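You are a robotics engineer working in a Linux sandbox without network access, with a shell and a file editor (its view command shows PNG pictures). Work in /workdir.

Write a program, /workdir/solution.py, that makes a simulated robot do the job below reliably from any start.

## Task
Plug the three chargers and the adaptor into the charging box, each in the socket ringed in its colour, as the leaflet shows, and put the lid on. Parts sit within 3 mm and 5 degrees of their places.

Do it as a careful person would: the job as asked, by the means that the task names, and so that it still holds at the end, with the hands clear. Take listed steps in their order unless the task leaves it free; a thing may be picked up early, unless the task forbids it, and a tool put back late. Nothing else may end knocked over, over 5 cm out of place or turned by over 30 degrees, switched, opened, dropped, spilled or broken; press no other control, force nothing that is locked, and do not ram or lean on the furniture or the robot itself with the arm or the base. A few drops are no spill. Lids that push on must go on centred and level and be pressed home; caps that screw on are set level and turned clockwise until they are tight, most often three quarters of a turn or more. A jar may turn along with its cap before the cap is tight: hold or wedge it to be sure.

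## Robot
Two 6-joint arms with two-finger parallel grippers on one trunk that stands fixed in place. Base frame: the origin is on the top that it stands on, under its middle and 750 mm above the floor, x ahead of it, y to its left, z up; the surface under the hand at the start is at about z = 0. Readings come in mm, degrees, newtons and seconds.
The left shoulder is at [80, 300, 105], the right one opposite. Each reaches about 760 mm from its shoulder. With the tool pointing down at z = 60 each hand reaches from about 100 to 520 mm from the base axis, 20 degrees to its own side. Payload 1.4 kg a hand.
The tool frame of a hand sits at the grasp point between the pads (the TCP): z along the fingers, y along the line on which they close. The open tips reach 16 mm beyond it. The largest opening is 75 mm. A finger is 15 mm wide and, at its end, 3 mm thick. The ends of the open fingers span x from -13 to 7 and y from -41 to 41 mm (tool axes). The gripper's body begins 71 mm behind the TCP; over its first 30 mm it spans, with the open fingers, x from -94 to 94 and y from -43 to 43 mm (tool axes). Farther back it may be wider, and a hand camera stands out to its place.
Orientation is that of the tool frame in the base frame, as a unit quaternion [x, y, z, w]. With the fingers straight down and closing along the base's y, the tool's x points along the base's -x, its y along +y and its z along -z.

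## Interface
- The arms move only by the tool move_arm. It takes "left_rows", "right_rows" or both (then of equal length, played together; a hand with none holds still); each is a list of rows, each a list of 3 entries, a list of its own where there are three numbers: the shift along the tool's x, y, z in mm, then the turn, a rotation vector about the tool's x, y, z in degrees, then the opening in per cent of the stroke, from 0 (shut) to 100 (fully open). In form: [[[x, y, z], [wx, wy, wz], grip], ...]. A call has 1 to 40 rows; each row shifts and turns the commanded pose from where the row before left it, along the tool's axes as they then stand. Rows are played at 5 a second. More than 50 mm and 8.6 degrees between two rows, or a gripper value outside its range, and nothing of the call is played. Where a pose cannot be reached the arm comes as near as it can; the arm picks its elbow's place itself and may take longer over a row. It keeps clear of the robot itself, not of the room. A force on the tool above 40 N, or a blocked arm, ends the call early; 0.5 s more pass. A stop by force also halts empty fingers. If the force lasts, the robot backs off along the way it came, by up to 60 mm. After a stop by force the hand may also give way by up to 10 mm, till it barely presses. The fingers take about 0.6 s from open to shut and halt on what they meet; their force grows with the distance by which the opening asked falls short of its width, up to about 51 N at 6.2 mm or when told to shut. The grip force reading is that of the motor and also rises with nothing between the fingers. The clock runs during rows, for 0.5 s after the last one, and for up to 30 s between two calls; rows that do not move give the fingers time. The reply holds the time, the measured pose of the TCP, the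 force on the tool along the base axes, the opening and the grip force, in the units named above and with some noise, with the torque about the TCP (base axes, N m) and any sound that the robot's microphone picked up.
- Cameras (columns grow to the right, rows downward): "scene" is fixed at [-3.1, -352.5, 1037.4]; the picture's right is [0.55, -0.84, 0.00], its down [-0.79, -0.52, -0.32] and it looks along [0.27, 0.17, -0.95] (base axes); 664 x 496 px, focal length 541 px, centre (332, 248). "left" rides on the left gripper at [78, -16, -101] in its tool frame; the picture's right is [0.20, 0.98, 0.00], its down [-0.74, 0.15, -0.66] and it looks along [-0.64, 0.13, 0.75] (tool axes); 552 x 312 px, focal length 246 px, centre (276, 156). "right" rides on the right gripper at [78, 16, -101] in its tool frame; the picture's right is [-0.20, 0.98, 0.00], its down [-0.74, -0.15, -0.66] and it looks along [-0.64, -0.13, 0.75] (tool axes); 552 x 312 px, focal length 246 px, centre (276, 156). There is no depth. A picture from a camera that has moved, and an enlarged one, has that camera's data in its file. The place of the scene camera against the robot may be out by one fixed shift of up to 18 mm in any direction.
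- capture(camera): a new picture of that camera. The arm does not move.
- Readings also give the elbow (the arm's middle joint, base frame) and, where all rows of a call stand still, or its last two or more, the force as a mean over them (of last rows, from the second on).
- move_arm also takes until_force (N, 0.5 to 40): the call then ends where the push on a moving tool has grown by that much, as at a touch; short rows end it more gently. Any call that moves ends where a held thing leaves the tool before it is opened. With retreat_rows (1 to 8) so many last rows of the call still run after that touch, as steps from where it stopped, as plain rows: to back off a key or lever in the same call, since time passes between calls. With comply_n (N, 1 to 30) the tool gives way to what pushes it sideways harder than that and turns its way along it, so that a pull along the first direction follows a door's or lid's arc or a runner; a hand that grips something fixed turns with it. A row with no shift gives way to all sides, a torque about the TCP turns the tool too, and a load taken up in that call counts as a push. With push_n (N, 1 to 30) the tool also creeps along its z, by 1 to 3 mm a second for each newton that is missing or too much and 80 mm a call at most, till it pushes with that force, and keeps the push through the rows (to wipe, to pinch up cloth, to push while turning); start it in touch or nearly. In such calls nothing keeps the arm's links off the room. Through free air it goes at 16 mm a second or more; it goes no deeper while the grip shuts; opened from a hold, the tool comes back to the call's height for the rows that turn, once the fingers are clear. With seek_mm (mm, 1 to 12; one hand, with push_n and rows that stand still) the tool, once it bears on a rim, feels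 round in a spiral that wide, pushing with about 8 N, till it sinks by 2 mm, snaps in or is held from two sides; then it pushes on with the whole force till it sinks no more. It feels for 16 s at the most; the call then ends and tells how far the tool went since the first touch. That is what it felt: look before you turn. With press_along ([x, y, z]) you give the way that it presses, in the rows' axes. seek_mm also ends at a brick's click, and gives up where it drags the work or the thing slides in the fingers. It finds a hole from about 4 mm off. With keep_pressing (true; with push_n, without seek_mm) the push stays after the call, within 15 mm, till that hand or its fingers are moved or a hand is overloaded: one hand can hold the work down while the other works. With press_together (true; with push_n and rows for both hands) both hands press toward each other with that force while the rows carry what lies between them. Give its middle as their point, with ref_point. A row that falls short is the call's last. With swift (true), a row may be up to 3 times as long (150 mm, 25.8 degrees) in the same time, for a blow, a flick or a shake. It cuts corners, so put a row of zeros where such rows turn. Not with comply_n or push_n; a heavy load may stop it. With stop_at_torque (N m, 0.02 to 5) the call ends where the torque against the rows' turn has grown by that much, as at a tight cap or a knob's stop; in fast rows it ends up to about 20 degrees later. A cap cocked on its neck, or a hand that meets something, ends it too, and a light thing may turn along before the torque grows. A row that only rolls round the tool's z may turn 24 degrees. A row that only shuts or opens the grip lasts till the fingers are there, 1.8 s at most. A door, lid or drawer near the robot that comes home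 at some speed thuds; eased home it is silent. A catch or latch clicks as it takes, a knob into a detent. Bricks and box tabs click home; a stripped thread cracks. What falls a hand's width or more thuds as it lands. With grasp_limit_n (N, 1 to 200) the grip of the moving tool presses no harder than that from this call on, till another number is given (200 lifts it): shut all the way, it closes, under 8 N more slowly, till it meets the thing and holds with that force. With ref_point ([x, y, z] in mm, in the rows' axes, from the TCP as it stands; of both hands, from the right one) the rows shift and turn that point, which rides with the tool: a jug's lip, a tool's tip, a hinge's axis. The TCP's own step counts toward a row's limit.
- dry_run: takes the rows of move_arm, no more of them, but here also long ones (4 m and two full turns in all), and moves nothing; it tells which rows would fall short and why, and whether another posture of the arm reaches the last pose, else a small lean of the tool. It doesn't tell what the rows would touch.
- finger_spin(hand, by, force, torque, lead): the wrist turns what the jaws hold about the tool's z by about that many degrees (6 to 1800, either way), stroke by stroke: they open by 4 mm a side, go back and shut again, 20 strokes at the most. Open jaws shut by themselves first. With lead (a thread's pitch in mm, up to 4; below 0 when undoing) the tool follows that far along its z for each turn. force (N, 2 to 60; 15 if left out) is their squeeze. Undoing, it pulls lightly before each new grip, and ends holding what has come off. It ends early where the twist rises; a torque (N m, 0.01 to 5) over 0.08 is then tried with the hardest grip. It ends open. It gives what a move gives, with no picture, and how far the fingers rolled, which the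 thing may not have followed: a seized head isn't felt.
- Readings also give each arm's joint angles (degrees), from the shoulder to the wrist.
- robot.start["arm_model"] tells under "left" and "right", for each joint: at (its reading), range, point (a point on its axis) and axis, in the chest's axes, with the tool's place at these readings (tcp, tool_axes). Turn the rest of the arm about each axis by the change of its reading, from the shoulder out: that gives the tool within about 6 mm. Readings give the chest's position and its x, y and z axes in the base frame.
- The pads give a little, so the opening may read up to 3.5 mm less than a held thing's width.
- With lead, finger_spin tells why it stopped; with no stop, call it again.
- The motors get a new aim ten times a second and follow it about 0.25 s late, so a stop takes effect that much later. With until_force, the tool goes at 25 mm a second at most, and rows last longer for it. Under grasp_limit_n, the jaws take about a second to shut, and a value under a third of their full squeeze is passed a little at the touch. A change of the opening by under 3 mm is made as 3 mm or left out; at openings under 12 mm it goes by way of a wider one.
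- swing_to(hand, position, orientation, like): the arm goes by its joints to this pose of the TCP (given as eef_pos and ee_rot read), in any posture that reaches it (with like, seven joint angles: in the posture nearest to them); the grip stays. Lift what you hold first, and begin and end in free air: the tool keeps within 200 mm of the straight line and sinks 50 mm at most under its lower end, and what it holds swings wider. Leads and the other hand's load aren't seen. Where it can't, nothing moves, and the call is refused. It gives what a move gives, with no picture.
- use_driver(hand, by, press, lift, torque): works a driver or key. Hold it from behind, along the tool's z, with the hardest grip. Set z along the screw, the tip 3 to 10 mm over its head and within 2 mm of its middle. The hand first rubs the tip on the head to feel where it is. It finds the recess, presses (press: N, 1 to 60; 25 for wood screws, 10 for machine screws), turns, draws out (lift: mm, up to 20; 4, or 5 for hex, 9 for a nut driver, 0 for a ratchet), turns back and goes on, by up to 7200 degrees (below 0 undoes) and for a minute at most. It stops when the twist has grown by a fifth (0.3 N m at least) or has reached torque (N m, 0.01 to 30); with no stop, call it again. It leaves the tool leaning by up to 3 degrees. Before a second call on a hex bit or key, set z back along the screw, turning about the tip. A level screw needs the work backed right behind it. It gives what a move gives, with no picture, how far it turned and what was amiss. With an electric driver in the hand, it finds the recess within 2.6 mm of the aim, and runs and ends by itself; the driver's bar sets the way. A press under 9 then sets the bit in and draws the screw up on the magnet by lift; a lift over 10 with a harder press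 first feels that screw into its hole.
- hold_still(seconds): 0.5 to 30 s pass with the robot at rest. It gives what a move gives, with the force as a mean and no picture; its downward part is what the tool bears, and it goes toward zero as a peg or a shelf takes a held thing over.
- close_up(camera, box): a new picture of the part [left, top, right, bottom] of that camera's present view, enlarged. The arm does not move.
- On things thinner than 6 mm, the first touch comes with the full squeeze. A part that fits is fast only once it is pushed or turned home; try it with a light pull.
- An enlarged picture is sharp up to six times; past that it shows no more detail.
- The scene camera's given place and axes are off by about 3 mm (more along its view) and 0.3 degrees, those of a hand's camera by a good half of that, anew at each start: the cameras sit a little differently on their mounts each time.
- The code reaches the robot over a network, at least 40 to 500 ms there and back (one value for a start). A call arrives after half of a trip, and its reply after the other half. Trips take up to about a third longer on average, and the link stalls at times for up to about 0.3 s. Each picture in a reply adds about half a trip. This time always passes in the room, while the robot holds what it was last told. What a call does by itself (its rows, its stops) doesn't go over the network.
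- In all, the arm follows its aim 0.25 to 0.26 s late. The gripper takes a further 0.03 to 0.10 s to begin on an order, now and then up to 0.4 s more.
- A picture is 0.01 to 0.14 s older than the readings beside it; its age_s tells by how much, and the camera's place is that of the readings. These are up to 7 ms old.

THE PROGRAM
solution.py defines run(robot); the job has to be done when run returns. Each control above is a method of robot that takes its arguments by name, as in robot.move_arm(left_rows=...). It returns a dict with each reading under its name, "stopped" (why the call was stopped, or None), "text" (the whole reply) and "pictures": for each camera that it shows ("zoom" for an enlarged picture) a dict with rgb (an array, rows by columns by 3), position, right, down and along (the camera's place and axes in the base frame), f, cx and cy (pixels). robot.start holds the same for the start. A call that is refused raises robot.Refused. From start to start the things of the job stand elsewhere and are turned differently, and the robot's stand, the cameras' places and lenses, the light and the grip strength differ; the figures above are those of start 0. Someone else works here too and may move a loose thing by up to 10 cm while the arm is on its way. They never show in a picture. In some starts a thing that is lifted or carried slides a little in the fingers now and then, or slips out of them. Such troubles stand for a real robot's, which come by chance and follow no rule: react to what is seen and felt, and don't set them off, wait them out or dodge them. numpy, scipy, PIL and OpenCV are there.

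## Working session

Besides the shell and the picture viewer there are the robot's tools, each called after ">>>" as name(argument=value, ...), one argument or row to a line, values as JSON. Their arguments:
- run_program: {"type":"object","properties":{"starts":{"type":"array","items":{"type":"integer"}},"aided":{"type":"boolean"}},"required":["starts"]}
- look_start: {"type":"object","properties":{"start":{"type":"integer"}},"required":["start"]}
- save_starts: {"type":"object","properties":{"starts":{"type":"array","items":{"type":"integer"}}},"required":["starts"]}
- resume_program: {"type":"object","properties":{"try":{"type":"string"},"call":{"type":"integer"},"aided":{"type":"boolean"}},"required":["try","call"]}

Start 0 reads:
clock: 0.0
left_eef_pos: [396.3, 295.3, 117.4]
left_ee_rot: [-0.001, 1.0, -0.003, -0.01]
left_wrist_force: [0.7, 0.0, -0.4]
left_ft_torque: [0.01, 0.06, -0.04]
left_width: 75.1
left_finger_force: 0.1
left_joint angles: [0.5, 25.3, 0.0, 75.4, 80.3, 89.5, 0.5]
left_elbow: [193.0, 299.1, 344.2]
right_eef_pos: [396.2, -295.7, 123.3]
right_ee_rot: [0.0, 1.0, 0.004, -0.013]
right_wrist_force: [-0.8, 0.4, 0.0]
right_ft_torque: [-0.02, 0.01, -0.01]
right_width: 75.1
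right_finger_force: 0.0
right_joint angles: [0.5, 25.9, 0.0, 73.4, 82.2, 89.6, 0.5]
right_elbow: [195.0, -298.8, 343.0]
chest position: [0.1, 0.2, 105.1]
chest axes: [[1.0, 0.0, 0.0], [0.0, 1.0, 0.0], [0.0, 0.0, 1.0]]
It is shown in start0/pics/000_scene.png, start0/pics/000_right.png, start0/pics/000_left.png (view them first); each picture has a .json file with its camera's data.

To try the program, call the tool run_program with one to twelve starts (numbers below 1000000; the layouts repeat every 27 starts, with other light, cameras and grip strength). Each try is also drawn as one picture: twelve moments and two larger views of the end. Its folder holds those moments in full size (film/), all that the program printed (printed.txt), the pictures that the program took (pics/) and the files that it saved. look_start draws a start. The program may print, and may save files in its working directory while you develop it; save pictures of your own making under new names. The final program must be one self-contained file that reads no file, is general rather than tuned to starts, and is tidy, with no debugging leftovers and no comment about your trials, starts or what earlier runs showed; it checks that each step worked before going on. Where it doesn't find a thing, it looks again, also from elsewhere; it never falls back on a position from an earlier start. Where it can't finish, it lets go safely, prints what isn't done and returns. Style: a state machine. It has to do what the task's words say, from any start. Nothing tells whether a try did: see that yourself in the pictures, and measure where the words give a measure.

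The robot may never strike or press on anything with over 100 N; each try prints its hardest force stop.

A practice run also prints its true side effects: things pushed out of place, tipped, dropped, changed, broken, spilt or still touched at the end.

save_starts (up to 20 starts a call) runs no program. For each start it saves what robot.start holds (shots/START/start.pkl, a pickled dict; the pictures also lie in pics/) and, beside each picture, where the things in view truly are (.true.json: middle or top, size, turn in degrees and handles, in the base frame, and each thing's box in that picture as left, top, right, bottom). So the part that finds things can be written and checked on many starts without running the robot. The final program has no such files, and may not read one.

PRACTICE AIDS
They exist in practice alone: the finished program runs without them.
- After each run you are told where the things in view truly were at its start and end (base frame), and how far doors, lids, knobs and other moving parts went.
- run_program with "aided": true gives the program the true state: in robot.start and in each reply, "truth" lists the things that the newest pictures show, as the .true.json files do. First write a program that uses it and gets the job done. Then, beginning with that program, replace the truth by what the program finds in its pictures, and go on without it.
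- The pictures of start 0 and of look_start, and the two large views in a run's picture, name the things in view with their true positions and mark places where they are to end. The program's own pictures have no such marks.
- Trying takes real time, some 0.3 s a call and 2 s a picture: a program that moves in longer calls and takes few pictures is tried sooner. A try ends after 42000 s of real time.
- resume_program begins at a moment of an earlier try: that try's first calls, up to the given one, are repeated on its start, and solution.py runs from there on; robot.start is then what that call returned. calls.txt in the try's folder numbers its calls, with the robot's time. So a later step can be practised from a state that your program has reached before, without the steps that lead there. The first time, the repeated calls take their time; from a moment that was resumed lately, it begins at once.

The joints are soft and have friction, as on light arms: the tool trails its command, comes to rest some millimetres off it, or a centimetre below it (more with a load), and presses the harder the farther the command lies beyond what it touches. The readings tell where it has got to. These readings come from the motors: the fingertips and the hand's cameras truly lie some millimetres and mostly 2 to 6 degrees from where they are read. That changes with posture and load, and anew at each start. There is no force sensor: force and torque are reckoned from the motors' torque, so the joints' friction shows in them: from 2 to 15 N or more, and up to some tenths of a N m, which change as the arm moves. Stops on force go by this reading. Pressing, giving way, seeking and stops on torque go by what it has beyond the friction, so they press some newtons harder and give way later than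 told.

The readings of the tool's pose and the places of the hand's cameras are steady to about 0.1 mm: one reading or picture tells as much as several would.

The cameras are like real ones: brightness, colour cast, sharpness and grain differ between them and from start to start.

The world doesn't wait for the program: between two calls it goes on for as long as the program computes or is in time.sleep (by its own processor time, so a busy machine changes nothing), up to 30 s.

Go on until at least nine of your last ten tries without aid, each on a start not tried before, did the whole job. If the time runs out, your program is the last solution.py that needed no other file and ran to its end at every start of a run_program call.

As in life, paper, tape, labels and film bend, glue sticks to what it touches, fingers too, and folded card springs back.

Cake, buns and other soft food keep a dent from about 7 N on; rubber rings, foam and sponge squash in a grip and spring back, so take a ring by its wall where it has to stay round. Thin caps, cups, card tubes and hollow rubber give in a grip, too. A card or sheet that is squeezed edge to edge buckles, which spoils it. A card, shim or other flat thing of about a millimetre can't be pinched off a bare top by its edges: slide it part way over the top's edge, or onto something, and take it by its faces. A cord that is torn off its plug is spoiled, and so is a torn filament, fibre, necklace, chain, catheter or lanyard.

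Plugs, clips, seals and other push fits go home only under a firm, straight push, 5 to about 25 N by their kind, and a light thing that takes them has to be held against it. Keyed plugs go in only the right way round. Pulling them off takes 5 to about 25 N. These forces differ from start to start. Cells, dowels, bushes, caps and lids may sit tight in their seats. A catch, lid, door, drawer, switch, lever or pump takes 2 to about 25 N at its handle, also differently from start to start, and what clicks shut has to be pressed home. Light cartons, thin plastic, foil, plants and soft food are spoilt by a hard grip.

```bash
cd /workdir; ls -laR . | head -50; cat start0/pics/*.json; nproc; free -g; python3 -c "import cv2, scipy, numpy; print(cv2.__version__, scipy.__version__, numpy.__version__)"; python3 --version
```

```text
.:
total 16
drwxr-xr-x  4 agent agent 4096 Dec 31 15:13 .
drwxr-xr-x 22 root  root  4096 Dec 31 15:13 ..
drwxr-xr-x  2 agent agent 4096 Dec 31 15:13 pics
drwxr-xr-x  3 agent agent 4096 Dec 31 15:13 start0

./pics:
total 8
drwxr-xr-x 2 agent agent 4096 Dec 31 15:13 .
drwxr-xr-x 4 agent agent 4096 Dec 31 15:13 ..

./start0:
total 12
drwxr-xr-x 3 agent agent 4096 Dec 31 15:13 .
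drwxr-xr-x 4 agent agent 4096 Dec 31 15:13 ..
drwxr-xr-x 2 agent agent 4096 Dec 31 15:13 pics

./start0/pics:
total 1040
drwxr-xr-x 2 agent agent   4096 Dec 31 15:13 .
drwxr-xr-x 3 agent agent   4096 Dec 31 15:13 ..
-rw-r--r-- 1 agent agent    195 Jan  1  1970 000_left.json
-rw-r--r-- 1 agent agent 235018 Jan  1  1970 000_left.png
-rw-r--r-- 1 agent agent    196 Jan  1  1970 000_right.json
-rw-r--r-- 1 agent agent 269588 Jan  1  1970 000_right.png
-rw-r--r-- 1 agent agent    195 Jan  1  1970 000_scene.json
-rw-r--r-- 1 agent agent 534772 Jan  1  1970 000_scene.png
{"position": [319.8, 279.9, 219.7], "right": [-0.203, 0.9792, -0.0052], "down": [0.7502, 0.1589, 0.6418], "along": [0.6292, 0.1264, -0.7669], "f": 246.3, "cx": 276.0, "cy": 156.0, "age_s": 0.034}{"position": [320.7, -280.2, 225.3], "right": [0.2037, 0.979, 0.0002], "down": [0.7552, -0.1572, 0.6364], "along": [0.6231, -0.1294, -0.7714], "f": 246.3, "cx": 276.0, "cy": 156.0, "age_s": 0.025}{"position": [-3.1, -352.5, 1037.4], "right": [0.5458, -0.8379, 0.0], "down": [-0.7937, -0.517, -0.3204], "along": [0.2685, 0.1749, -0.9473], "f": 540.9, "cx": 332.0, "cy": 248.0, "age_s": 0.081}2
               total        used        free      shared  buff/cache   available
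Mem:               3           0           3           0           0           3
Swap:              0           0           0
4.12.0 1.16.1 2.3.5
Python 3.13.15
```

View /workdir/start0/pics/000_scene.png

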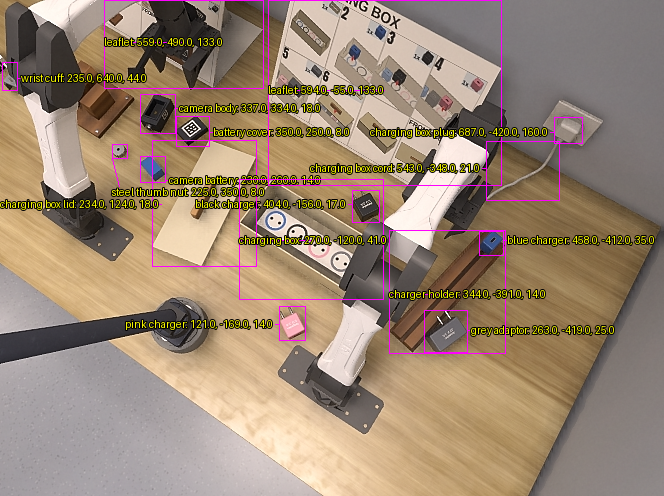

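View /workdir/start0/pics/000_right.png

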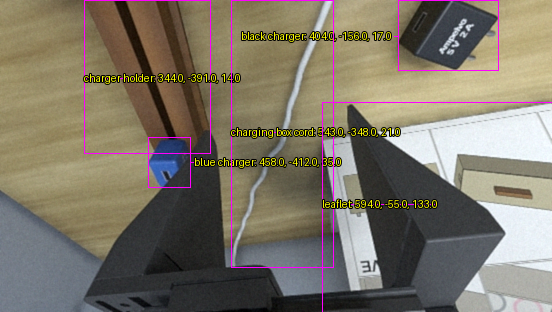

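View /workdir/start0/pics/000_left.png

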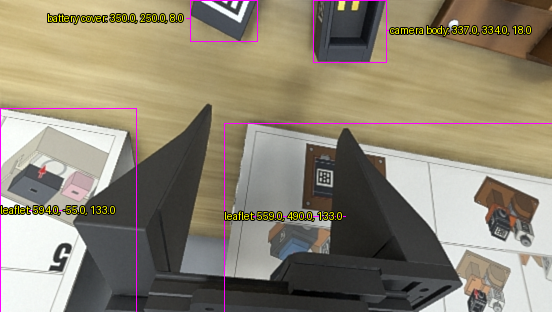

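>>> save_starts(
  starts=[0,1,2,3,4,5,6,7,8,9,10,11,12,13,14,15,16,17,18,19],
)

```text
shots/0: start.pkl, pics/000_scene.true.json, pics/000_right.true.json, pics/000_left.true.json
shots/1: start.pkl, pics/000_scene.true.json, pics/000_right.true.json, pics/000_left.true.json
shots/2: start.pkl, pics/000_scene.true.json, pics/000_right.true.json, pics/000_left.true.json
shots/3: start.pkl, pics/000_scene.true.json, pics/000_right.true.json, pics/000_left.true.json
shots/4: start.pkl, pics/000_scene.true.json, pics/000_right.true.json, pics/000_left.true.json
shots/5: start.pkl, pics/000_scene.true.json, pics/000_right.true.json, pics/000_left.true.json
shots/6: start.pkl, pics/000_scene.true.json, pics/000_right.true.json, pics/000_left.true.json
shots/7: start.pkl, pics/000_scene.true.json, pics/000_right.true.json, pics/000_left.true.json
shots/8: start.pkl, pics/000_scene.true.json, pics/000_right.true.json, pics/000_left.true.json
shots/9: start.pkl, pics/000_scene.true.json, pics/000_right.true.json, pics/000_left.true.json
shots/10: start.pkl, pics/000_scene.true.json, pics/000_right.true.json, pics/000_left.true.json
shots/11: start.pkl, pics/000_scene.true.json, pics/000_right.true.json, pics/000_left.true.json
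shots/12: start.pkl, pics/000_scene.true.json, pics/000_right.true.json, pics/000_left.true.json
shots/13: start.pkl, pics/000_scene.true.json, pics/000_right.true.json, pics/000_left.true.json
shots/14: start.pkl, pics/000_scene.true.json, pics/000_right.true.json, pics/000_left.true.json
shots/15: start.pkl, pics/000_scene.true.json, pics/000_right.true.json, pics/000_left.true.json
shots/16: start.pkl, pics/000_scene.true.json, pics/000_right.true.json, pics/000_left.true.json
shots/17: start.pkl, pics/000_scene.true.json, pics/000_right.true.json, pics/000_left.true.json
shots/18: start.pkl, pics/000_scene.true.json, pics/000_right.true.json, pics/000_left.true.json
shots/19: start.pkl, pics/000_scene.true.json, pics/000_right.true.json, pics/000_left.true.json
```

>>> save_starts(
  starts=[20,21,22,23,24,25,26,27,28,29,30,31,32,33,34,35,36,37,38,39],
)

```text
shots/20: start.pkl, pics/000_scene.true.json, pics/000_right.true.json, pics/000_left.true.json
shots/21: start.pkl, pics/000_scene.true.json, pics/000_right.true.json, pics/000_left.true.json
shots/22: start.pkl, pics/000_scene.true.json, pics/000_right.true.json, pics/000_left.true.json
shots/23: start.pkl, pics/000_scene.true.json, pics/000_right.true.json, pics/000_left.true.json
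shots/24: start.pkl, pics/000_scene.true.json, pics/000_right.true.json, pics/000_left.true.json
shots/25: start.pkl, pics/000_scene.true.json, pics/000_right.true.json, pics/000_left.true.json
shots/26: start.pkl, pics/000_scene.true.json, pics/000_right.true.json, pics/000_left.true.json
shots/27: start.pkl, pics/000_scene.true.json, pics/000_right.true.json, pics/000_left.true.json
shots/28: start.pkl, pics/000_scene.true.json, pics/000_right.true.json, pics/000_left.true.json
shots/29: start.pkl, pics/000_scene.true.json, pics/000_right.true.json, pics/000_left.true.json
shots/30: start.pkl, pics/000_scene.true.json, pics/000_right.true.json, pics/000_left.true.json
shots/31: start.pkl, pics/000_scene.true.json, pics/000_right.true.json, pics/000_left.true.json
shots/32: start.pkl, pics/000_scene.true.json, pics/000_right.true.json, pics/000_left.true.json
shots/33: start.pkl, pics/000_scene.true.json, pics/000_right.true.json, pics/000_left.true.json
shots/34: start.pkl, pics/000_scene.true.json, pics/000_right.true.json, pics/000_left.true.json
shots/35: start.pkl, pics/000_scene.true.json, pics/000_right.true.json, pics/000_left.true.json
shots/36: start.pkl, pics/000_scene.true.json, pics/000_right.true.json, pics/000_left.true.json
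shots/37: start.pkl, pics/000_scene.true.json, pics/000_right.true.json, pics/000_left.true.json
shots/38: start.pkl, pics/000_scene.true.json, pics/000_right.true.json, pics/000_left.true.json
shots/39: start.pkl, pics/000_scene.true.json, pics/000_right.true.json, pics/000_left.true.json
```

```bash
cd /workdir; ls shots/0 shots/0/pics; python3 -c "
import json,pickle
for t in json.load(open('shots/0/pics/000_scene.true.json')) if isinstance(json.load(open('shots/0/pics/000_scene.true.json')),list) else [json.load(open('shots/0/pics/000_scene.true.json'))]: print(json.dumps(t))
s=pickle.load(open('shots/0/start.pkl','rb'))
for k,v in s.items():
    if k!='pictures': print(k, v)
print({k:list(v.keys()) for k,v in s['pictures'].items()})
"
```

```text
shots/0:
pics
start.pkl

shots/0/pics:
000_left.json
000_left.png
000_left.true.json
000_right.json
000_right.png
000_right.true.json
000_scene.json
000_scene.png
000_scene.true.json
{"time_s": 0.0, "things": [{"name": "blue charger", "centre": [458.0, -412.0, 35.0], "size": [34.0, 26.0, 53.0], "yaw": 169.0, "tilt": 0, "foot_top_z": [8.0, 61.0], "box": [479, 231, 503, 255]}, {"name": "black charger", "centre": [404.0, -156.0, 17.0], "size": [40.0, 34.0, 61.0], "yaw": -29.0, "tilt": 90, "foot_top_z": [0.0, 34.0], "box": [352, 190, 379, 222]}, {"name": "pink charger", "centre": [121.0, -169.0, 14.0], "size": [36.0, 28.0, 57.0], "yaw": -29.0, "tilt": 90, "foot_top_z": [0.0, 28.0], "box": [279, 306, 305, 340]}, {"name": "grey adaptor", "centre": [263.0, -419.0, 25.0], "size": [66.0, 40.0, 55.0], "yaw": -22.0, "tilt": 102, "foot_top_z": [0.0, 50.0], "box": [424, 310, 467, 352]}, {"name": "charging box lid", "centre": [234.0, 124.0, 18.0], "size": [262.0, 112.0, 35.0], "yaw": 11.0, "tilt": 0, "foot_top_z": [0.0, 35.0], "box": [152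, 140, 256, 266]}, {"name": "camera body", "centre": [337.0, 334.0, 18.0], "size": [40.0, 77.0, 35.0], "yaw": -78.0, "tilt": 0, "foot_top_z": [0.0, 35.0], "box": [140, 94, 175, 133]}, {"name": "battery cover", "centre": [350.0, 250.0, 8.0], "size": [40.0, 56.0, 16.0], "yaw": -105.0, "tilt": 0, "foot_top_z": [0.0, 16.0], "box": [176, 116, 209, 146]}, {"name": "charger holder", "centre": [344.0, -391.0, 14.0], "size": [60.0, 280.0, 27.0], "yaw": -101.0, "tilt": 0, "foot_top_z": [0.0, 27.0], "box": [389, 230, 505, 353]}, {"name": "charging box cord", "centre": [543.0, -348.0, 21.0], "corners": [[334.0, -230.0, 14.0], [677.0, -425.0, 37.0], [678.0, -424.0, 66.0], [334.0, -230.0, 14.0]], "top_z": 130.0, "box": [486, 141, 559, 200]}, {"name": "camera battery", "centre": [230.0, 260.0, 14.0], "size": [26.0, 42.0, 27.0], "yaw": -15.0, "tilt": 0, "foot_top_z": [0.0, 27.0], "box": [140, 156, 165, 182]}, {"name": "steel thumb nut", "centre": [225.0, 350.0, 8.0], "size": [28.0, 28.0, 15.0], "yaw": 90.0, "tilt": 0, "foot_top_z": [0.0, 15.0], "box": [112, 144, 127, 158]}, {"name": "charging box", "centre": [270.0, -120.0, 41.0], "size": [260.0, 110.0, 82.0], "yaw": -90.0, "tilt": 0, "foot_top_z": [0.0, 82.0], "box": [239, 179, 383, 299]}, {"name": "leaflet", "centre": [559.0, 490.0, 133.0], "size": [420.0, 193.0, 265.0], "yaw": -90.0, "tilt": 0, "foot_top_z": [0.0, 265.0], "box": [104, 0, 263, 88]}, {"name": "leaflet", "centre": [594.0, -55.0, 133.0], "size": [420.0, 193.0, 265.0], "yaw": -91.0, "tilt": 0, "foot_top_z": [0.0, 265.0], "box": [268, 0, 501, 185]}, {"name": "charging box plug", "centre": [687.0, -420.0, 160.0], "size": [36.0, 40.0, 43.0], "yaw": -90.0, "tilt": 90, "foot_top_z": [140.0, 180.0], "box": [554, 117, 582, 143]}, {"name": "wrist cuff", "centre": [235.0, 640.0, 44.0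], "size": [60.0, 44.0, 88.0], "yaw": -82.0, "tilt": 0, "foot_top_z": [0.0, 88.0], "box": [2, 62, 17, 90]}]}
stopped None
text clock: 0.0
left_eef_pos: [396.3, 295.3, 117.4]
left_ee_rot: [-0.001, 1.0, -0.003, -0.01]
left_wrist_force: [0.7, 0.0, -0.4]
left_ft_torque: [0.01, 0.06, -0.04]
left_width: 75.1
left_finger_force: 0.1
left_joint angles: [0.5, 25.3, 0.0, 75.4, 80.3, 89.5, 0.5]
left_elbow: [193.0, 299.1, 344.2]
right_eef_pos: [396.2, -295.7, 123.3]
right_ee_rot: [0.0, 1.0, 0.004, -0.013]
right_wrist_force: [-0.8, 0.4, 0.0]
right_ft_torque: [-0.02, 0.01, -0.01]
right_width: 75.1
right_finger_force: 0.0
right_joint angles: [0.5, 25.9, 0.0, 73.4, 82.2, 89.6, 0.5]
right_elbow: [195.0, -298.8, 343.0]
chest position: [0.1, 0.2, 105.1]
chest axes: [[1.0, 0.0, 0.0], [0.0, 1.0, 0.0], [0.0, 0.0, 1.0]]
clock 0.0
left_eef_pos [396.3, 295.3, 117.4]
left_ee_rot [-0.001, 1.0, -0.003, -0.01]
left_wrist_force [0.7, 0.0, -0.4]
left_ft_torque [0.01, 0.06, -0.04]
left_width 75.1
left_finger_force 0.1
left_joint angles [0.5, 25.3, 0.0, 75.4, 80.3, 89.5, 0.5]
left_elbow [193.0, 299.1, 344.2]
right_eef_pos [396.2, -295.7, 123.3]
right_ee_rot [0.0, 1.0, 0.004, -0.013]
right_wrist_force [-0.8, 0.4, 0.0]
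right_ft_torque [-0.02, 0.01, -0.01]
right_width 75.1
right_finger_force 0.0
right_joint angles [0.5, 25.9, 0.0, 73.4, 82.2, 89.6, 0.5]
right_elbow [195.0, -298.8, 343.0]
chest position [0.1, 0.2, 105.1]
chest axes [[1.0, 0.0, 0.0], [0.0, 1.0, 0.0], [0.0, 0.0, 1.0]]
arm_model {'left': {'at': [0.48, 25.34, 0.0, 75.43, 80.31, 89.54, 0.54], 'range': [[-148.0, 173.0], [-88.0, 118.0], [0.0, 0.0], [2.0, 175.0], [-88.0, 88.0], [2.0, 178.0], [-118.0, 118.0]], 'point': [[60.0, 300.0, -40.9], [80.0, 299.8, 0.0], [80.0, 299.8, 0.0], [193.0, 298.9, 238.6], [444.9, 296.8, 251.8], [483.0, 296.5, 177.0], [442.8, 296.5, 142.5]], 'axis': [[0.0, 0.0, -1.0], [0.0083, 1.0, 0.0], [0.0, 0.0, 0.0], [0.0083, 1.0, 0.0], [0.0083, 1.0, 0.0], [0.9998, -0.0083, -0.0189], [0.0189, 0.0078, 0.9998]], 'slides': [False, False, False, False, False, False, False], 'tcp': [396.3, 295.5, 12.4], 'tool_axes': [[-0.9998, -0.001, 0.0189], [-0.0012, 1.0, -0.0078], [-0.0189, -0.0078, -0.9998]]}, 'right': {'at': [0.47, 25.86, 0.0, 73.45, 82.23, 89.62, 0.47], 'range': [[-148.0, 173.0], [-88.0, 118.0], [0.0, 0.0], [2.0, 175.0], [-88.0, 88.0], [2.0, 178.0], [-118.0, 118.0]], 'point': [[60.0, -300.0, -40.9], [80.0, -299.8, 0.0], [80.0, -299.8, 0.0], [195.1, -298.9, 237.6], [446.6, -296.8, 257.2], [484.1, -296.5, 182.2], [443.7, -296.6, 148.0]], 'axis': [[0.0, 0.0, 1.0], [-0.0083, 1.0, 0.0], [0.0, 0.0, 0.0], [-0.0083, 1.0, 0.0], [-0.0083, 1.0, 0.0], [-0.9996, -0.0083, 0.0267], [-0.0268, 0.0065, -0.9996]], 'slides': [False, False, False, False, False, False, False], 'tcp': [396.2, -295.7, 18.2], 'tool_axes': [[-0.9996, -0.0001, 0.0268], [0.0, 1.0, 0.0065], [-0.0268, 0.0065, -0.9996]]}}
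{'scene': ['position', 'right', 'down', 'along', 'f', 'cx', 'cy', 'age_s', 'rgb'], 'right': ['position', 'right', 'down', 'along', 'f', 'cx', 'cy', 'age_s', 'rgb'], 'left': ['position', 'right', 'down', 'along', 'f', 'cx', 'cy', 'age_s', 'rgb']}
```

```bash
cd /workdir; mkdir -p dev view; cat > dev/summ.py <<'E'
import json,pickle,sys
for s in range(int(sys.argv[1]),int(sys.argv[2])):
    th={}
    for c in ['scene','left','right']:
        for t in json.load(open(f'shots/{s}/pics/000_{c}.true.json'))['things']:
            th[(t['name'],tuple(t['centre']))]=t
    print('== start',s)
    oth=[]
    for t in sorted(th.values(),key=lambda t:t['name']):
        n=t['name']
        if ('charg' in n or 'adaptor' in n) and 'cord' not in n and 'plug' not in n:
            print('  ',n,[int(v) for v in t['centre']],[int(v) for v in t['size']],t['yaw'],t['tilt'])
        elif 'cord' not in n and 'plug' not in n: oth.append(f"{n}@{int(t['centre'][0])},{int(t['centre'][1])}")
    print('   other:',', '.join(oth))
E
python3 dev/summ.py 0 29
python3 -c "
import pickle,cv2,numpy as np
for k in range(3):
    ims=[]
    for s in range(k*9,k*9+9):
        im=pickle.load(open(f'shots/{s}/start.pkl','rb'))['pictures']['scene']['rgb'][:,:,::-1].copy()
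        im=cv2.resize(im,(664,496))
        cv2.putText(im,str(s),(10,480),0,1,(0,0,255),2); ims.append(im)
    cv2.imwrite(f'view/scenes{k}.png',np.vstack([np.hstack(ims[i*3:i*3+3]) for i in range(3)]))
"
```

```text
== start 0
   black charger [404, -156, 17] [40, 34, 61] -29.0 90
   blue charger [458, -412, 35] [34, 26, 53] 169.0 0
   charger holder [344, -391, 14] [60, 280, 27] -101.0 0
   charging box [270, -120, 41] [260, 110, 82] -90.0 0
   charging box lid [234, 124, 18] [262, 112, 35] 11.0 0
   grey adaptor [263, -419, 25] [66, 40, 55] -22.0 102
   pink charger [121, -169, 14] [36, 28, 57] -29.0 90
   other: battery cover@350,250, camera battery@230,260, camera body@337,334, leaflet@559,490, leaflet@594,-55, steel thumb nut@225,350, wrist cuff@235,640
== start 1
   black charger [141, 32, 17] [40, 34, 61] 17.0 90
   blue charger [458, -254, 35] [34, 26, 53] -174.0 0
   charger holder [343, -267, 14] [60, 280, 27] -84.0 0
   charging box [270, -20, 41] [260, 110, 82] -90.0 0
   charging box lid [338, 211, 18] [262, 112, 35] 178.0 0
   grey adaptor [381, 46, 20] [66, 40, 55] -68.0 90
   pink charger [149, -67, 14] [36, 28, 57] 107.0 90
   other: battery cover@350,350, camera battery@230,360, camera body@337,434, leaflet@598,35, leaflet@559,590
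== start 2
   black charger [156, -498, 17] [40, 34, 61] -98.0 90
   blue charger [277, -638, 13] [34, 26, 53] 63.0 90
   charger holder [264, -553, 14] [60, 280, 27] -90.0 0
   charging box [220, -320, 41] [260, 110, 82] -90.0 0
   charging box lid [257, -83, 18] [262, 112, 35] -7.0 0
   grey adaptor [354, -307, 20] [66, 40, 55] -57.0 90
   pink charger [1, -572, 14] [36, 28, 57] -163.0 90
   other: battery cover@300,50, camera battery@180,60, camera body@287,134, camera bracket@306,488, leaflet@510,290, leaflet@544,-280, steel thumb nut@175,150
== start 3
   black charger [242, -283, 17] [40, 34, 61] -171.0 90
   blue charger [430, 115, 13] [34, 26, 53] 88.0 90
   charger holder [320, -155, 14] [60, 280, 27] -90.0 0
   charging box [270, 80, 41] [260, 110, 82] -90.0 0
   charging box lid [268, 319, 18] [262, 112, 35] 12.0 0
   grey adaptor [160, -203, 23] [66, 40, 55] 24.0 95
   pink charger [127, 18, 14] [36, 28, 57] 114.0 90
   other: battery cover@350,450, camera body@337,534, leaflet@590,136, leaflet@559,690
== start 4
   black charger [129, -114, 17] [40, 34, 61] 25.0 90
   blue charger [148, 36, 13] [34, 26, 53] 31.0 90
   charger holder [320, -155, 14] [60, 280, 27] -90.0 0
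   charging box [270, 80, 41] [260, 110, 82] -90.0 0
   charging box lid [294, 307, 18] [262, 112, 35] -5.0 0
   grey adaptor [268, -272, 20] [66, 40, 55] 173.0 90
   pink charger [448, 135, 14] [36, 28, 57] -17.0 90
   other: battery cover@350,450, camera battery@230,460, camera body@337,534, leaflet@596,163, leaflet@559,690
== start 5
   black charger [259, -268, 17] [40, 34, 61] -7.0 90
   blue charger [333, -147, 35] [34, 26, 53] 171.0 0
   charger holder [218, -128, 14] [60, 280, 27] -99.0 0
   charging box [270, 80, 41] [260, 110, 82] -90.0 0
   charging box lid [293, 330, 18] [262, 112, 35] -171.0 0
   grey adaptor [440, 69, 20] [66, 40, 55] -49.0 90
   pink charger [268, -136, 37] [36, 28, 57] 171.0 0
   other: battery cover@350,450, camera body@337,534, leaflet@594,120, leaflet@559,690, steel thumb nut@225,550
== start 6
   black charger [416, 168, 17] [40, 34, 61] -13.0 90
   blue charger [87, -126, 13] [34, 26, 53] 46.0 90
   charger holder [320, -155, 14] [60, 280, 27] -90.0 0
   charging box [270, 80, 41] [260, 110, 82] -90.0 0
   charging box lid [331, 326, 18] [262, 112, 35] -10.0 0
   grey adaptor [235, -277, 20] [66, 40, 55] 101.0 90
   pink charger [407, -3, 14] [36, 28, 57] 151.0 90
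   other: battery cover@350,450, camera body@337,534, leaflet@589,130, leaflet@559,690, steel thumb nut@225,550
== start 7
   black charger [201, -213, 17] [40, 34, 61] 5.0 90
   blue charger [140, -28, 13] [34, 26, 53] 34.0 90
   charger holder [320, -155, 14] [60, 280, 27] -90.0 0
   charging box [270, 80, 41] [260, 110, 82] -90.0 0
   charging box lid [267, 318, 18] [262, 112, 35] -8.0 0
   grey adaptor [321, -265, 20] [66, 40, 55] 86.0 90
   pink charger [166, 163, 14] [36, 28, 57] -25.0 90
   other: battery cover@350,450, camera body@337,534, leaflet@583,110, leaflet@559,690
== start 8
   black charger [393, -442, 17] [40, 34, 61] -68.0 90
   blue charger [409, -161, 13] [34, 26, 53] 0.0 90
   charger holder [320, -355, 14] [60, 280, 27] -90.0 0
   charging box [270, -120, 41] [260, 110, 82] -90.0 0
   charging box lid [264, 123, 18] [262, 112, 35] 7.0 0
   grey adaptor [201, -463, 20] [66, 40, 55] -35.0 90
   pink charger [146, -245, 14] [36, 28, 57] 59.0 90
   other: battery cover@350,250, camera battery@230,260, camera body@337,334, camera bracket@356,688, leaflet@559,490, leaflet@596,-100, steel thumb nut@225,350
== start 9
   black charger [425, -405, 17] [40, 34, 61] 129.0 90
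   blue charger [388, -202, 13] [34, 26, 53] 91.0 90
   charger holder [320, -555, 14] [60, 280, 27] -90.0 0
   charging box [270, -320, 41] [260, 110, 82] -90.0 0
   charging box lid [338, -68, 18] [262, 112, 35] -6.0 0
   grey adaptor [48, -496, 20] [66, 40, 55] 81.0 90
   pink charger [385, -327, 14] [36, 28, 57] -96.0 90
   other: battery cover@350,50, camera battery@230,60, camera body@337,134, camera bracket@356,488, leaflet@559,290, leaflet@596,-273, steel thumb nut@225,150, wrist cuff@235,440
== start 10
   black charger [104, 124, 17] [40, 34, 61] 45.0 90
   blue charger [380, 144, 13] [34, 26, 53] 141.0 90
   charger holder [320, -155, 14] [60, 280, 27] -90.0 0
   charging box [270, 80, 41] [260, 110, 82] -90.0 0
   charging box lid [308, 290, 18] [262, 112, 35] -1.0 0
   grey adaptor [404, -5, 20] [66, 40, 55] -25.0 90
   pink charger [355, -263, 14] [36, 28, 57] -171.0 90
   other: battery cover@350,450, camera body@337,534, leaflet@603,160, leaflet@559,690, steel thumb nut@225,550
== start 11
   black charger [121, -133, 17] [40, 34, 61] -146.0 90
   blue charger [384, -186, 13] [34, 26, 53] 141.0 90
   charger holder [320, -355, 14] [60, 280, 27] -90.0 0
   charging box [270, -120, 41] [260, 110, 82] -90.0 0
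   charging box lid [246, 111, 18] [262, 112, 35] -9.0 0
   grey adaptor [310, -452, 20] [66, 40, 55] -98.0 90
   pink charger [408, -108, 14] [36, 28, 57] 135.0 90
   other: battery cover@350,250, camera battery@230,260, camera body@337,334, leaflet@559,490, leaflet@578,-42, steel thumb nut@225,350
== start 12
   black charger [132, 131, 17] [40, 34, 61] -66.0 90
   blue charger [88, 44, 13] [34, 26, 53] -5.0 90
   charger holder [320, -155, 14] [60, 280, 27] -90.0 0
   charging box [270, 80, 41] [260, 110, 82] -90.0 0
   charging box lid [319, 330, 18] [262, 112, 35] -1.0 0
   grey adaptor [430, 107, 20] [66, 40, 55] 133.0 90
   pink charger [57, -86, 14] [36, 28, 57] 63.0 90
   other: battery cover@350,450, camera body@337,534, leaflet@598,145, leaflet@559,690, steel thumb nut@225,550
== start 13
   black charger [394, -371, 17] [40, 34, 61] 175.0 90
   blue charger [400, -187, 13] [34, 26, 53] -75.0 90
   charger holder [320, -555, 14] [60, 280, 27] -90.0 0
   charging box [270, -320, 41] [260, 110, 82] -90.0 0
   charging box lid [217, -83, 18] [262, 112, 35] -176.0 0
   other: battery cover@350,50, camera battery@230,60, camera body@337,134, camera bracket@356,488, leaflet@559,290, leaflet@596,-274, steel thumb nut@225,150
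== start 14
   black charger [134, -435, 17] [40, 34, 61] -40.0 90
   blue charger [392, -413, 13] [34, 26, 53] 135.0 90
   charger holder [259, -585, 14] [60, 280, 27] -89.0 0
   charging box [270, -320, 41] [260, 110, 82] -90.0 0
   charging box lid [245, -87, 18] [262, 112, 35] -12.0 0
   grey adaptor [132, -647, 25] [66, 40, 55] 58.0 100
   pink charger [385, -309, 14] [36, 28, 57] -105.0 90
   other: battery cover@350,50, camera battery@230,60, camera body@337,134, camera bracket@356,488, leaflet@559,290, leaflet@598,-290, steel thumb nut@225,150, wrist cuff@235,440
== start 15
   black charger [177, -211, 19] [40, 34, 61] 99.0 90
   blue charger [388, 137, 13] [34, 26, 53] -39.0 90
   charger holder [320, -155, 14] [60, 280, 27] -90.0 0
   charging box [270, 80, 41] [260, 110, 82] -90.0 0
   charging box lid [255, 307, 18] [262, 112, 35] 4.0 0
   grey adaptor [365, -268, 20] [66, 40, 55] 83.0 90
   pink charger [294, -101, 14] [36, 28, 57] 120.0 90
   other: battery cover@350,450, camera battery@230,460, camera body@337,534, leaflet@585,119, leaflet@559,690
== start 16
   black charger [64, -599, 17] [40, 34, 61] -27.0 90
   blue charger [386, -555, 35] [34, 26, 53] 180.0 0
   charger holder [270, -555, 14] [60, 280, 27] -90.0 0
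   charging box [220, -320, 41] [260, 110, 82] -90.0 0
   charging box lid [261, -80, 18] [262, 112, 35] -13.0 0
   grey adaptor [240, -555, 36] [66, 40, 55] 180.0 0
   pink charger [346, -271, 14] [36, 28, 57] 76.0 90
   other: battery cover@300,50, camera battery@180,60, camera body@287,134, camera bracket@306,488, leaflet@509,290, leaflet@530,-226, steel thumb nut@175,150
== start 17
   black charger [124, -87, 17] [40, 34, 61] 118.0 90
   blue charger [209, -100, 13] [34, 26, 53] -108.0 90
   charger holder [320, -155, 14] [60, 280, 27] -90.0 0
   charging box [270, 80, 41] [260, 110, 82] -90.0 0
   charging box lid [273, 310, 18] [262, 112, 35] 4.0 0
   grey adaptor [275, -280, 20] [66, 40, 55] -180.0 90
   pink charger [111, 54, 14] [36, 28, 57] 112.0 90
   other: battery cover@350,450, camera body@337,534, leaflet@577,127, leaflet@559,690
== start 18
   black charger [52, -450, 17] [40, 34, 61] -11.0 90
   blue charger [101, -568, 13] [34, 26, 53] -95.0 90
   charger holder [320, -555, 14] [60, 280, 27] -90.0 0
   charging box [270, -320, 41] [260, 110, 82] -90.0 0
   charging box lid [282, -77, 18] [262, 112, 35] 12.0 0
   grey adaptor [363, -668, 20] [66, 40, 55] 153.0 90
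   pink charger [434, -409, 14] [36, 28, 57] 73.0 90
   other: battery cover@350,50, camera battery@230,60, camera body@337,134, camera bracket@356,488, leaflet@559,290, leaflet@601,-295, steel thumb nut@225,150
== start 19
   black charger [358, -482, 17] [40, 34, 61] 82.0 90
   blue charger [152, -176, 13] [34, 26, 53] 6.0 90
   charger holder [320, -355, 14] [60, 280, 27] -90.0 0
   charging box [270, -120, 41] [260, 110, 82] -90.0 0
   charging box lid [330, 119, 18] [262, 112, 35] -2.0 0
   grey adaptor [432, -13, 20] [66, 40, 55] 118.0 90
   pink charger [157, -472, 14] [36, 28, 57] 177.0 90
   other: battery cover@350,250, camera battery@230,260, camera body@337,334, leaflet@559,490, leaflet@598,-68, steel thumb nut@225,350
== start 20
   black charger [142, 38, 17] [40, 34, 61] 88.0 90
   blue charger [417, -1, 13] [34, 26, 53] 74.0 90
   charger holder [320, -155, 14] [60, 280, 27] -90.0 0
   charging box [270, 80, 41] [260, 110, 82] -90.0 0
   charging box lid [251, 300, 18] [262, 112, 35] -2.0 0
   grey adaptor [239, -277, 20] [66, 40, 55] 41.0 90
   pink charger [285, -95, 14] [36, 28, 57] -121.0 90
   other: battery cover@350,450, camera battery@230,460, camera body@337,534, leaflet@593,139, leaflet@559,690
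== start 21
   black charger [48, -480, 17] [40, 34, 61] -124.0 90
   blue charger [352, -146, 13] [34, 26, 53] -140.0 90
   charger holder [270, -455, 14] [60, 280, 27] -90.0 0
   charging box [220, -220, 41] [260, 110, 82] -90.0 0
   charging box lid [233, 47, 18] [262, 112, 35] -179.0 0
   grey adaptor [83, -152, 20] [66, 40, 55] -7.0 90
   pink charger [321, -455, 37] [36, 28, 57] -180.0 0
   other: battery cover@300,150, camera battery@180,160, camera body@287,234, camera bracket@306,588, leaflet@509,390, leaflet@536,-161, steel thumb nut@175,250, wrist cuff@185,540
== start 22
   black charger [29, -533, 17] [40, 34, 61] -6.0 90
   blue charger [432, -545, 35] [34, 26, 53] 179.0 0
   charger holder [316, -543, 14] [60, 280, 27] -91.0 0
   charging box [270, -320, 41] [260, 110, 82] -90.0 0
   charging box lid [238, -79, 18] [262, 112, 35] 13.0 0
   grey adaptor [390, -642, 20] [66, 40, 55] -162.0 90
   pink charger [438, -226, 14] [36, 28, 57] -161.0 90
   other: battery cover@350,50, camera battery@230,60, camera body@337,134, camera bracket@356,488, leaflet@559,290, steel thumb nut@225,150, wrist cuff@235,440
== start 23
   black charger [127, -140, 17] [40, 34, 61] -96.0 90
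   blue charger [417, 45, 13] [34, 26, 53] -18.0 90
   charger holder [320, -155, 14] [60, 280, 27] -90.0 0
   charging box [270, 80, 41] [260, 110, 82] -90.0 0
   charging box lid [319, 337, 18] [262, 112, 35] 2.0 0
   grey adaptor [235, -257, 20] [66, 40, 55] -4.0 90
   pink charger [154, 14, 14] [36, 28, 57] 148.0 90
   other: battery cover@350,450, camera body@337,534, leaflet@590,118, leaflet@559,690
== start 24
   black charger [123, 54, 17] [40, 34, 61] -157.0 90
   blue charger [404, -4, 13] [34, 26, 53] 81.0 90
   charger holder [320, -155, 14] [60, 280, 27] -90.0 0
   charging box [270, 80, 41] [260, 110, 82] -90.0 0
   charging box lid [307, 341, 18] [262, 112, 35] -5.0 0
   grey adaptor [275, -258, 20] [66, 40, 55] 45.0 90
   pink charger [38, -126, 14] [36, 28, 57] -3.0 90
   other: battery cover@350,450, camera battery@230,460, camera body@337,534, leaflet@599,200, leaflet@559,690, steel thumb nut@225,550
== start 25
   black charger [294, -309, 17] [40, 34, 61] 51.0 90
   blue charger [125, -120, 13] [34, 26, 53] -175.0 90
   charger holder [261, -197, 14] [60, 280, 27] -87.0 0
   charging box [220, 30, 41] [260, 110, 82] -90.0 0
   charging box lid [255, 279, 18] [262, 112, 35] -1.0 0
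   grey adaptor [356, -1, 20] [66, 40, 55] 56.0 90
   pink charger [316, 162, 14] [36, 28, 57] 10.0 90
   other: battery cover@300,400, camera battery@180,410, camera body@287,484, leaflet@542,90, leaflet@509,640, steel thumb nut@175,500
== start 26
   black charger [417, -464, 17] [40, 34, 61] -51.0 90
   blue charger [135, -604, 13] [34, 26, 53] 178.0 90
   charger holder [320, -655, 14] [60, 280, 27] -90.0 0
   charging box [270, -420, 41] [260, 110, 82] -90.0 0
   charging box lid [253, -181, 18] [262, 112, 35] 11.0 0
   grey adaptor [99, -509, 20] [66, 40, 55] -144.0 90
   pink charger [236, -591, 14] [36, 28, 57] 31.0 90
   other: battery cover@350,-50, camera battery@230,-40, camera body@337,34, camera bracket@356,388, leaflet@559,190, leaflet@576,-385, steel thumb nut@225,50, wrist cuff@235,340
== start 27
   black charger [404, -156, 17] [40, 34, 61] -29.0 90
   blue charger [458, -412, 35] [34, 26, 53] 169.0 0
   charger holder [344, -391, 14] [60, 280, 27] -101.0 0
   charging box [270, -120, 41] [260, 110, 82] -90.0 0
   charging box lid [234, 124, 18] [262, 112, 35] 11.0 0
   grey adaptor [263, -419, 25] [66, 40, 55] -22.0 102
   pink charger [121, -169, 14] [36, 28, 57] -29.0 90
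   other: battery cover@350,250, camera battery@230,260, camera body@337,334, leaflet@559,490, leaflet@594,-55, steel thumb nut@225,350, wrist cuff@235,640
== start 28
   black charger [141, 32, 17] [40, 34, 61] 17.0 90
   blue charger [458, -254, 35] [34, 26, 53] -174.0 0
   charger holder [343, -267, 14] [60, 280, 27] -84.0 0
   charging box [270, -20, 41] [260, 110, 82] -90.0 0
   charging box lid [338, 211, 18] [262, 112, 35] 178.0 0
   grey adaptor [381, 46, 20] [66, 40, 55] -68.0 90
   pink charger [149, -67, 14] [36, 28, 57] 107.0 90
   other: battery cover@350,350, camera body@337,434, leaflet@598,35, leaflet@559,590, steel thumb nut@225,450
```

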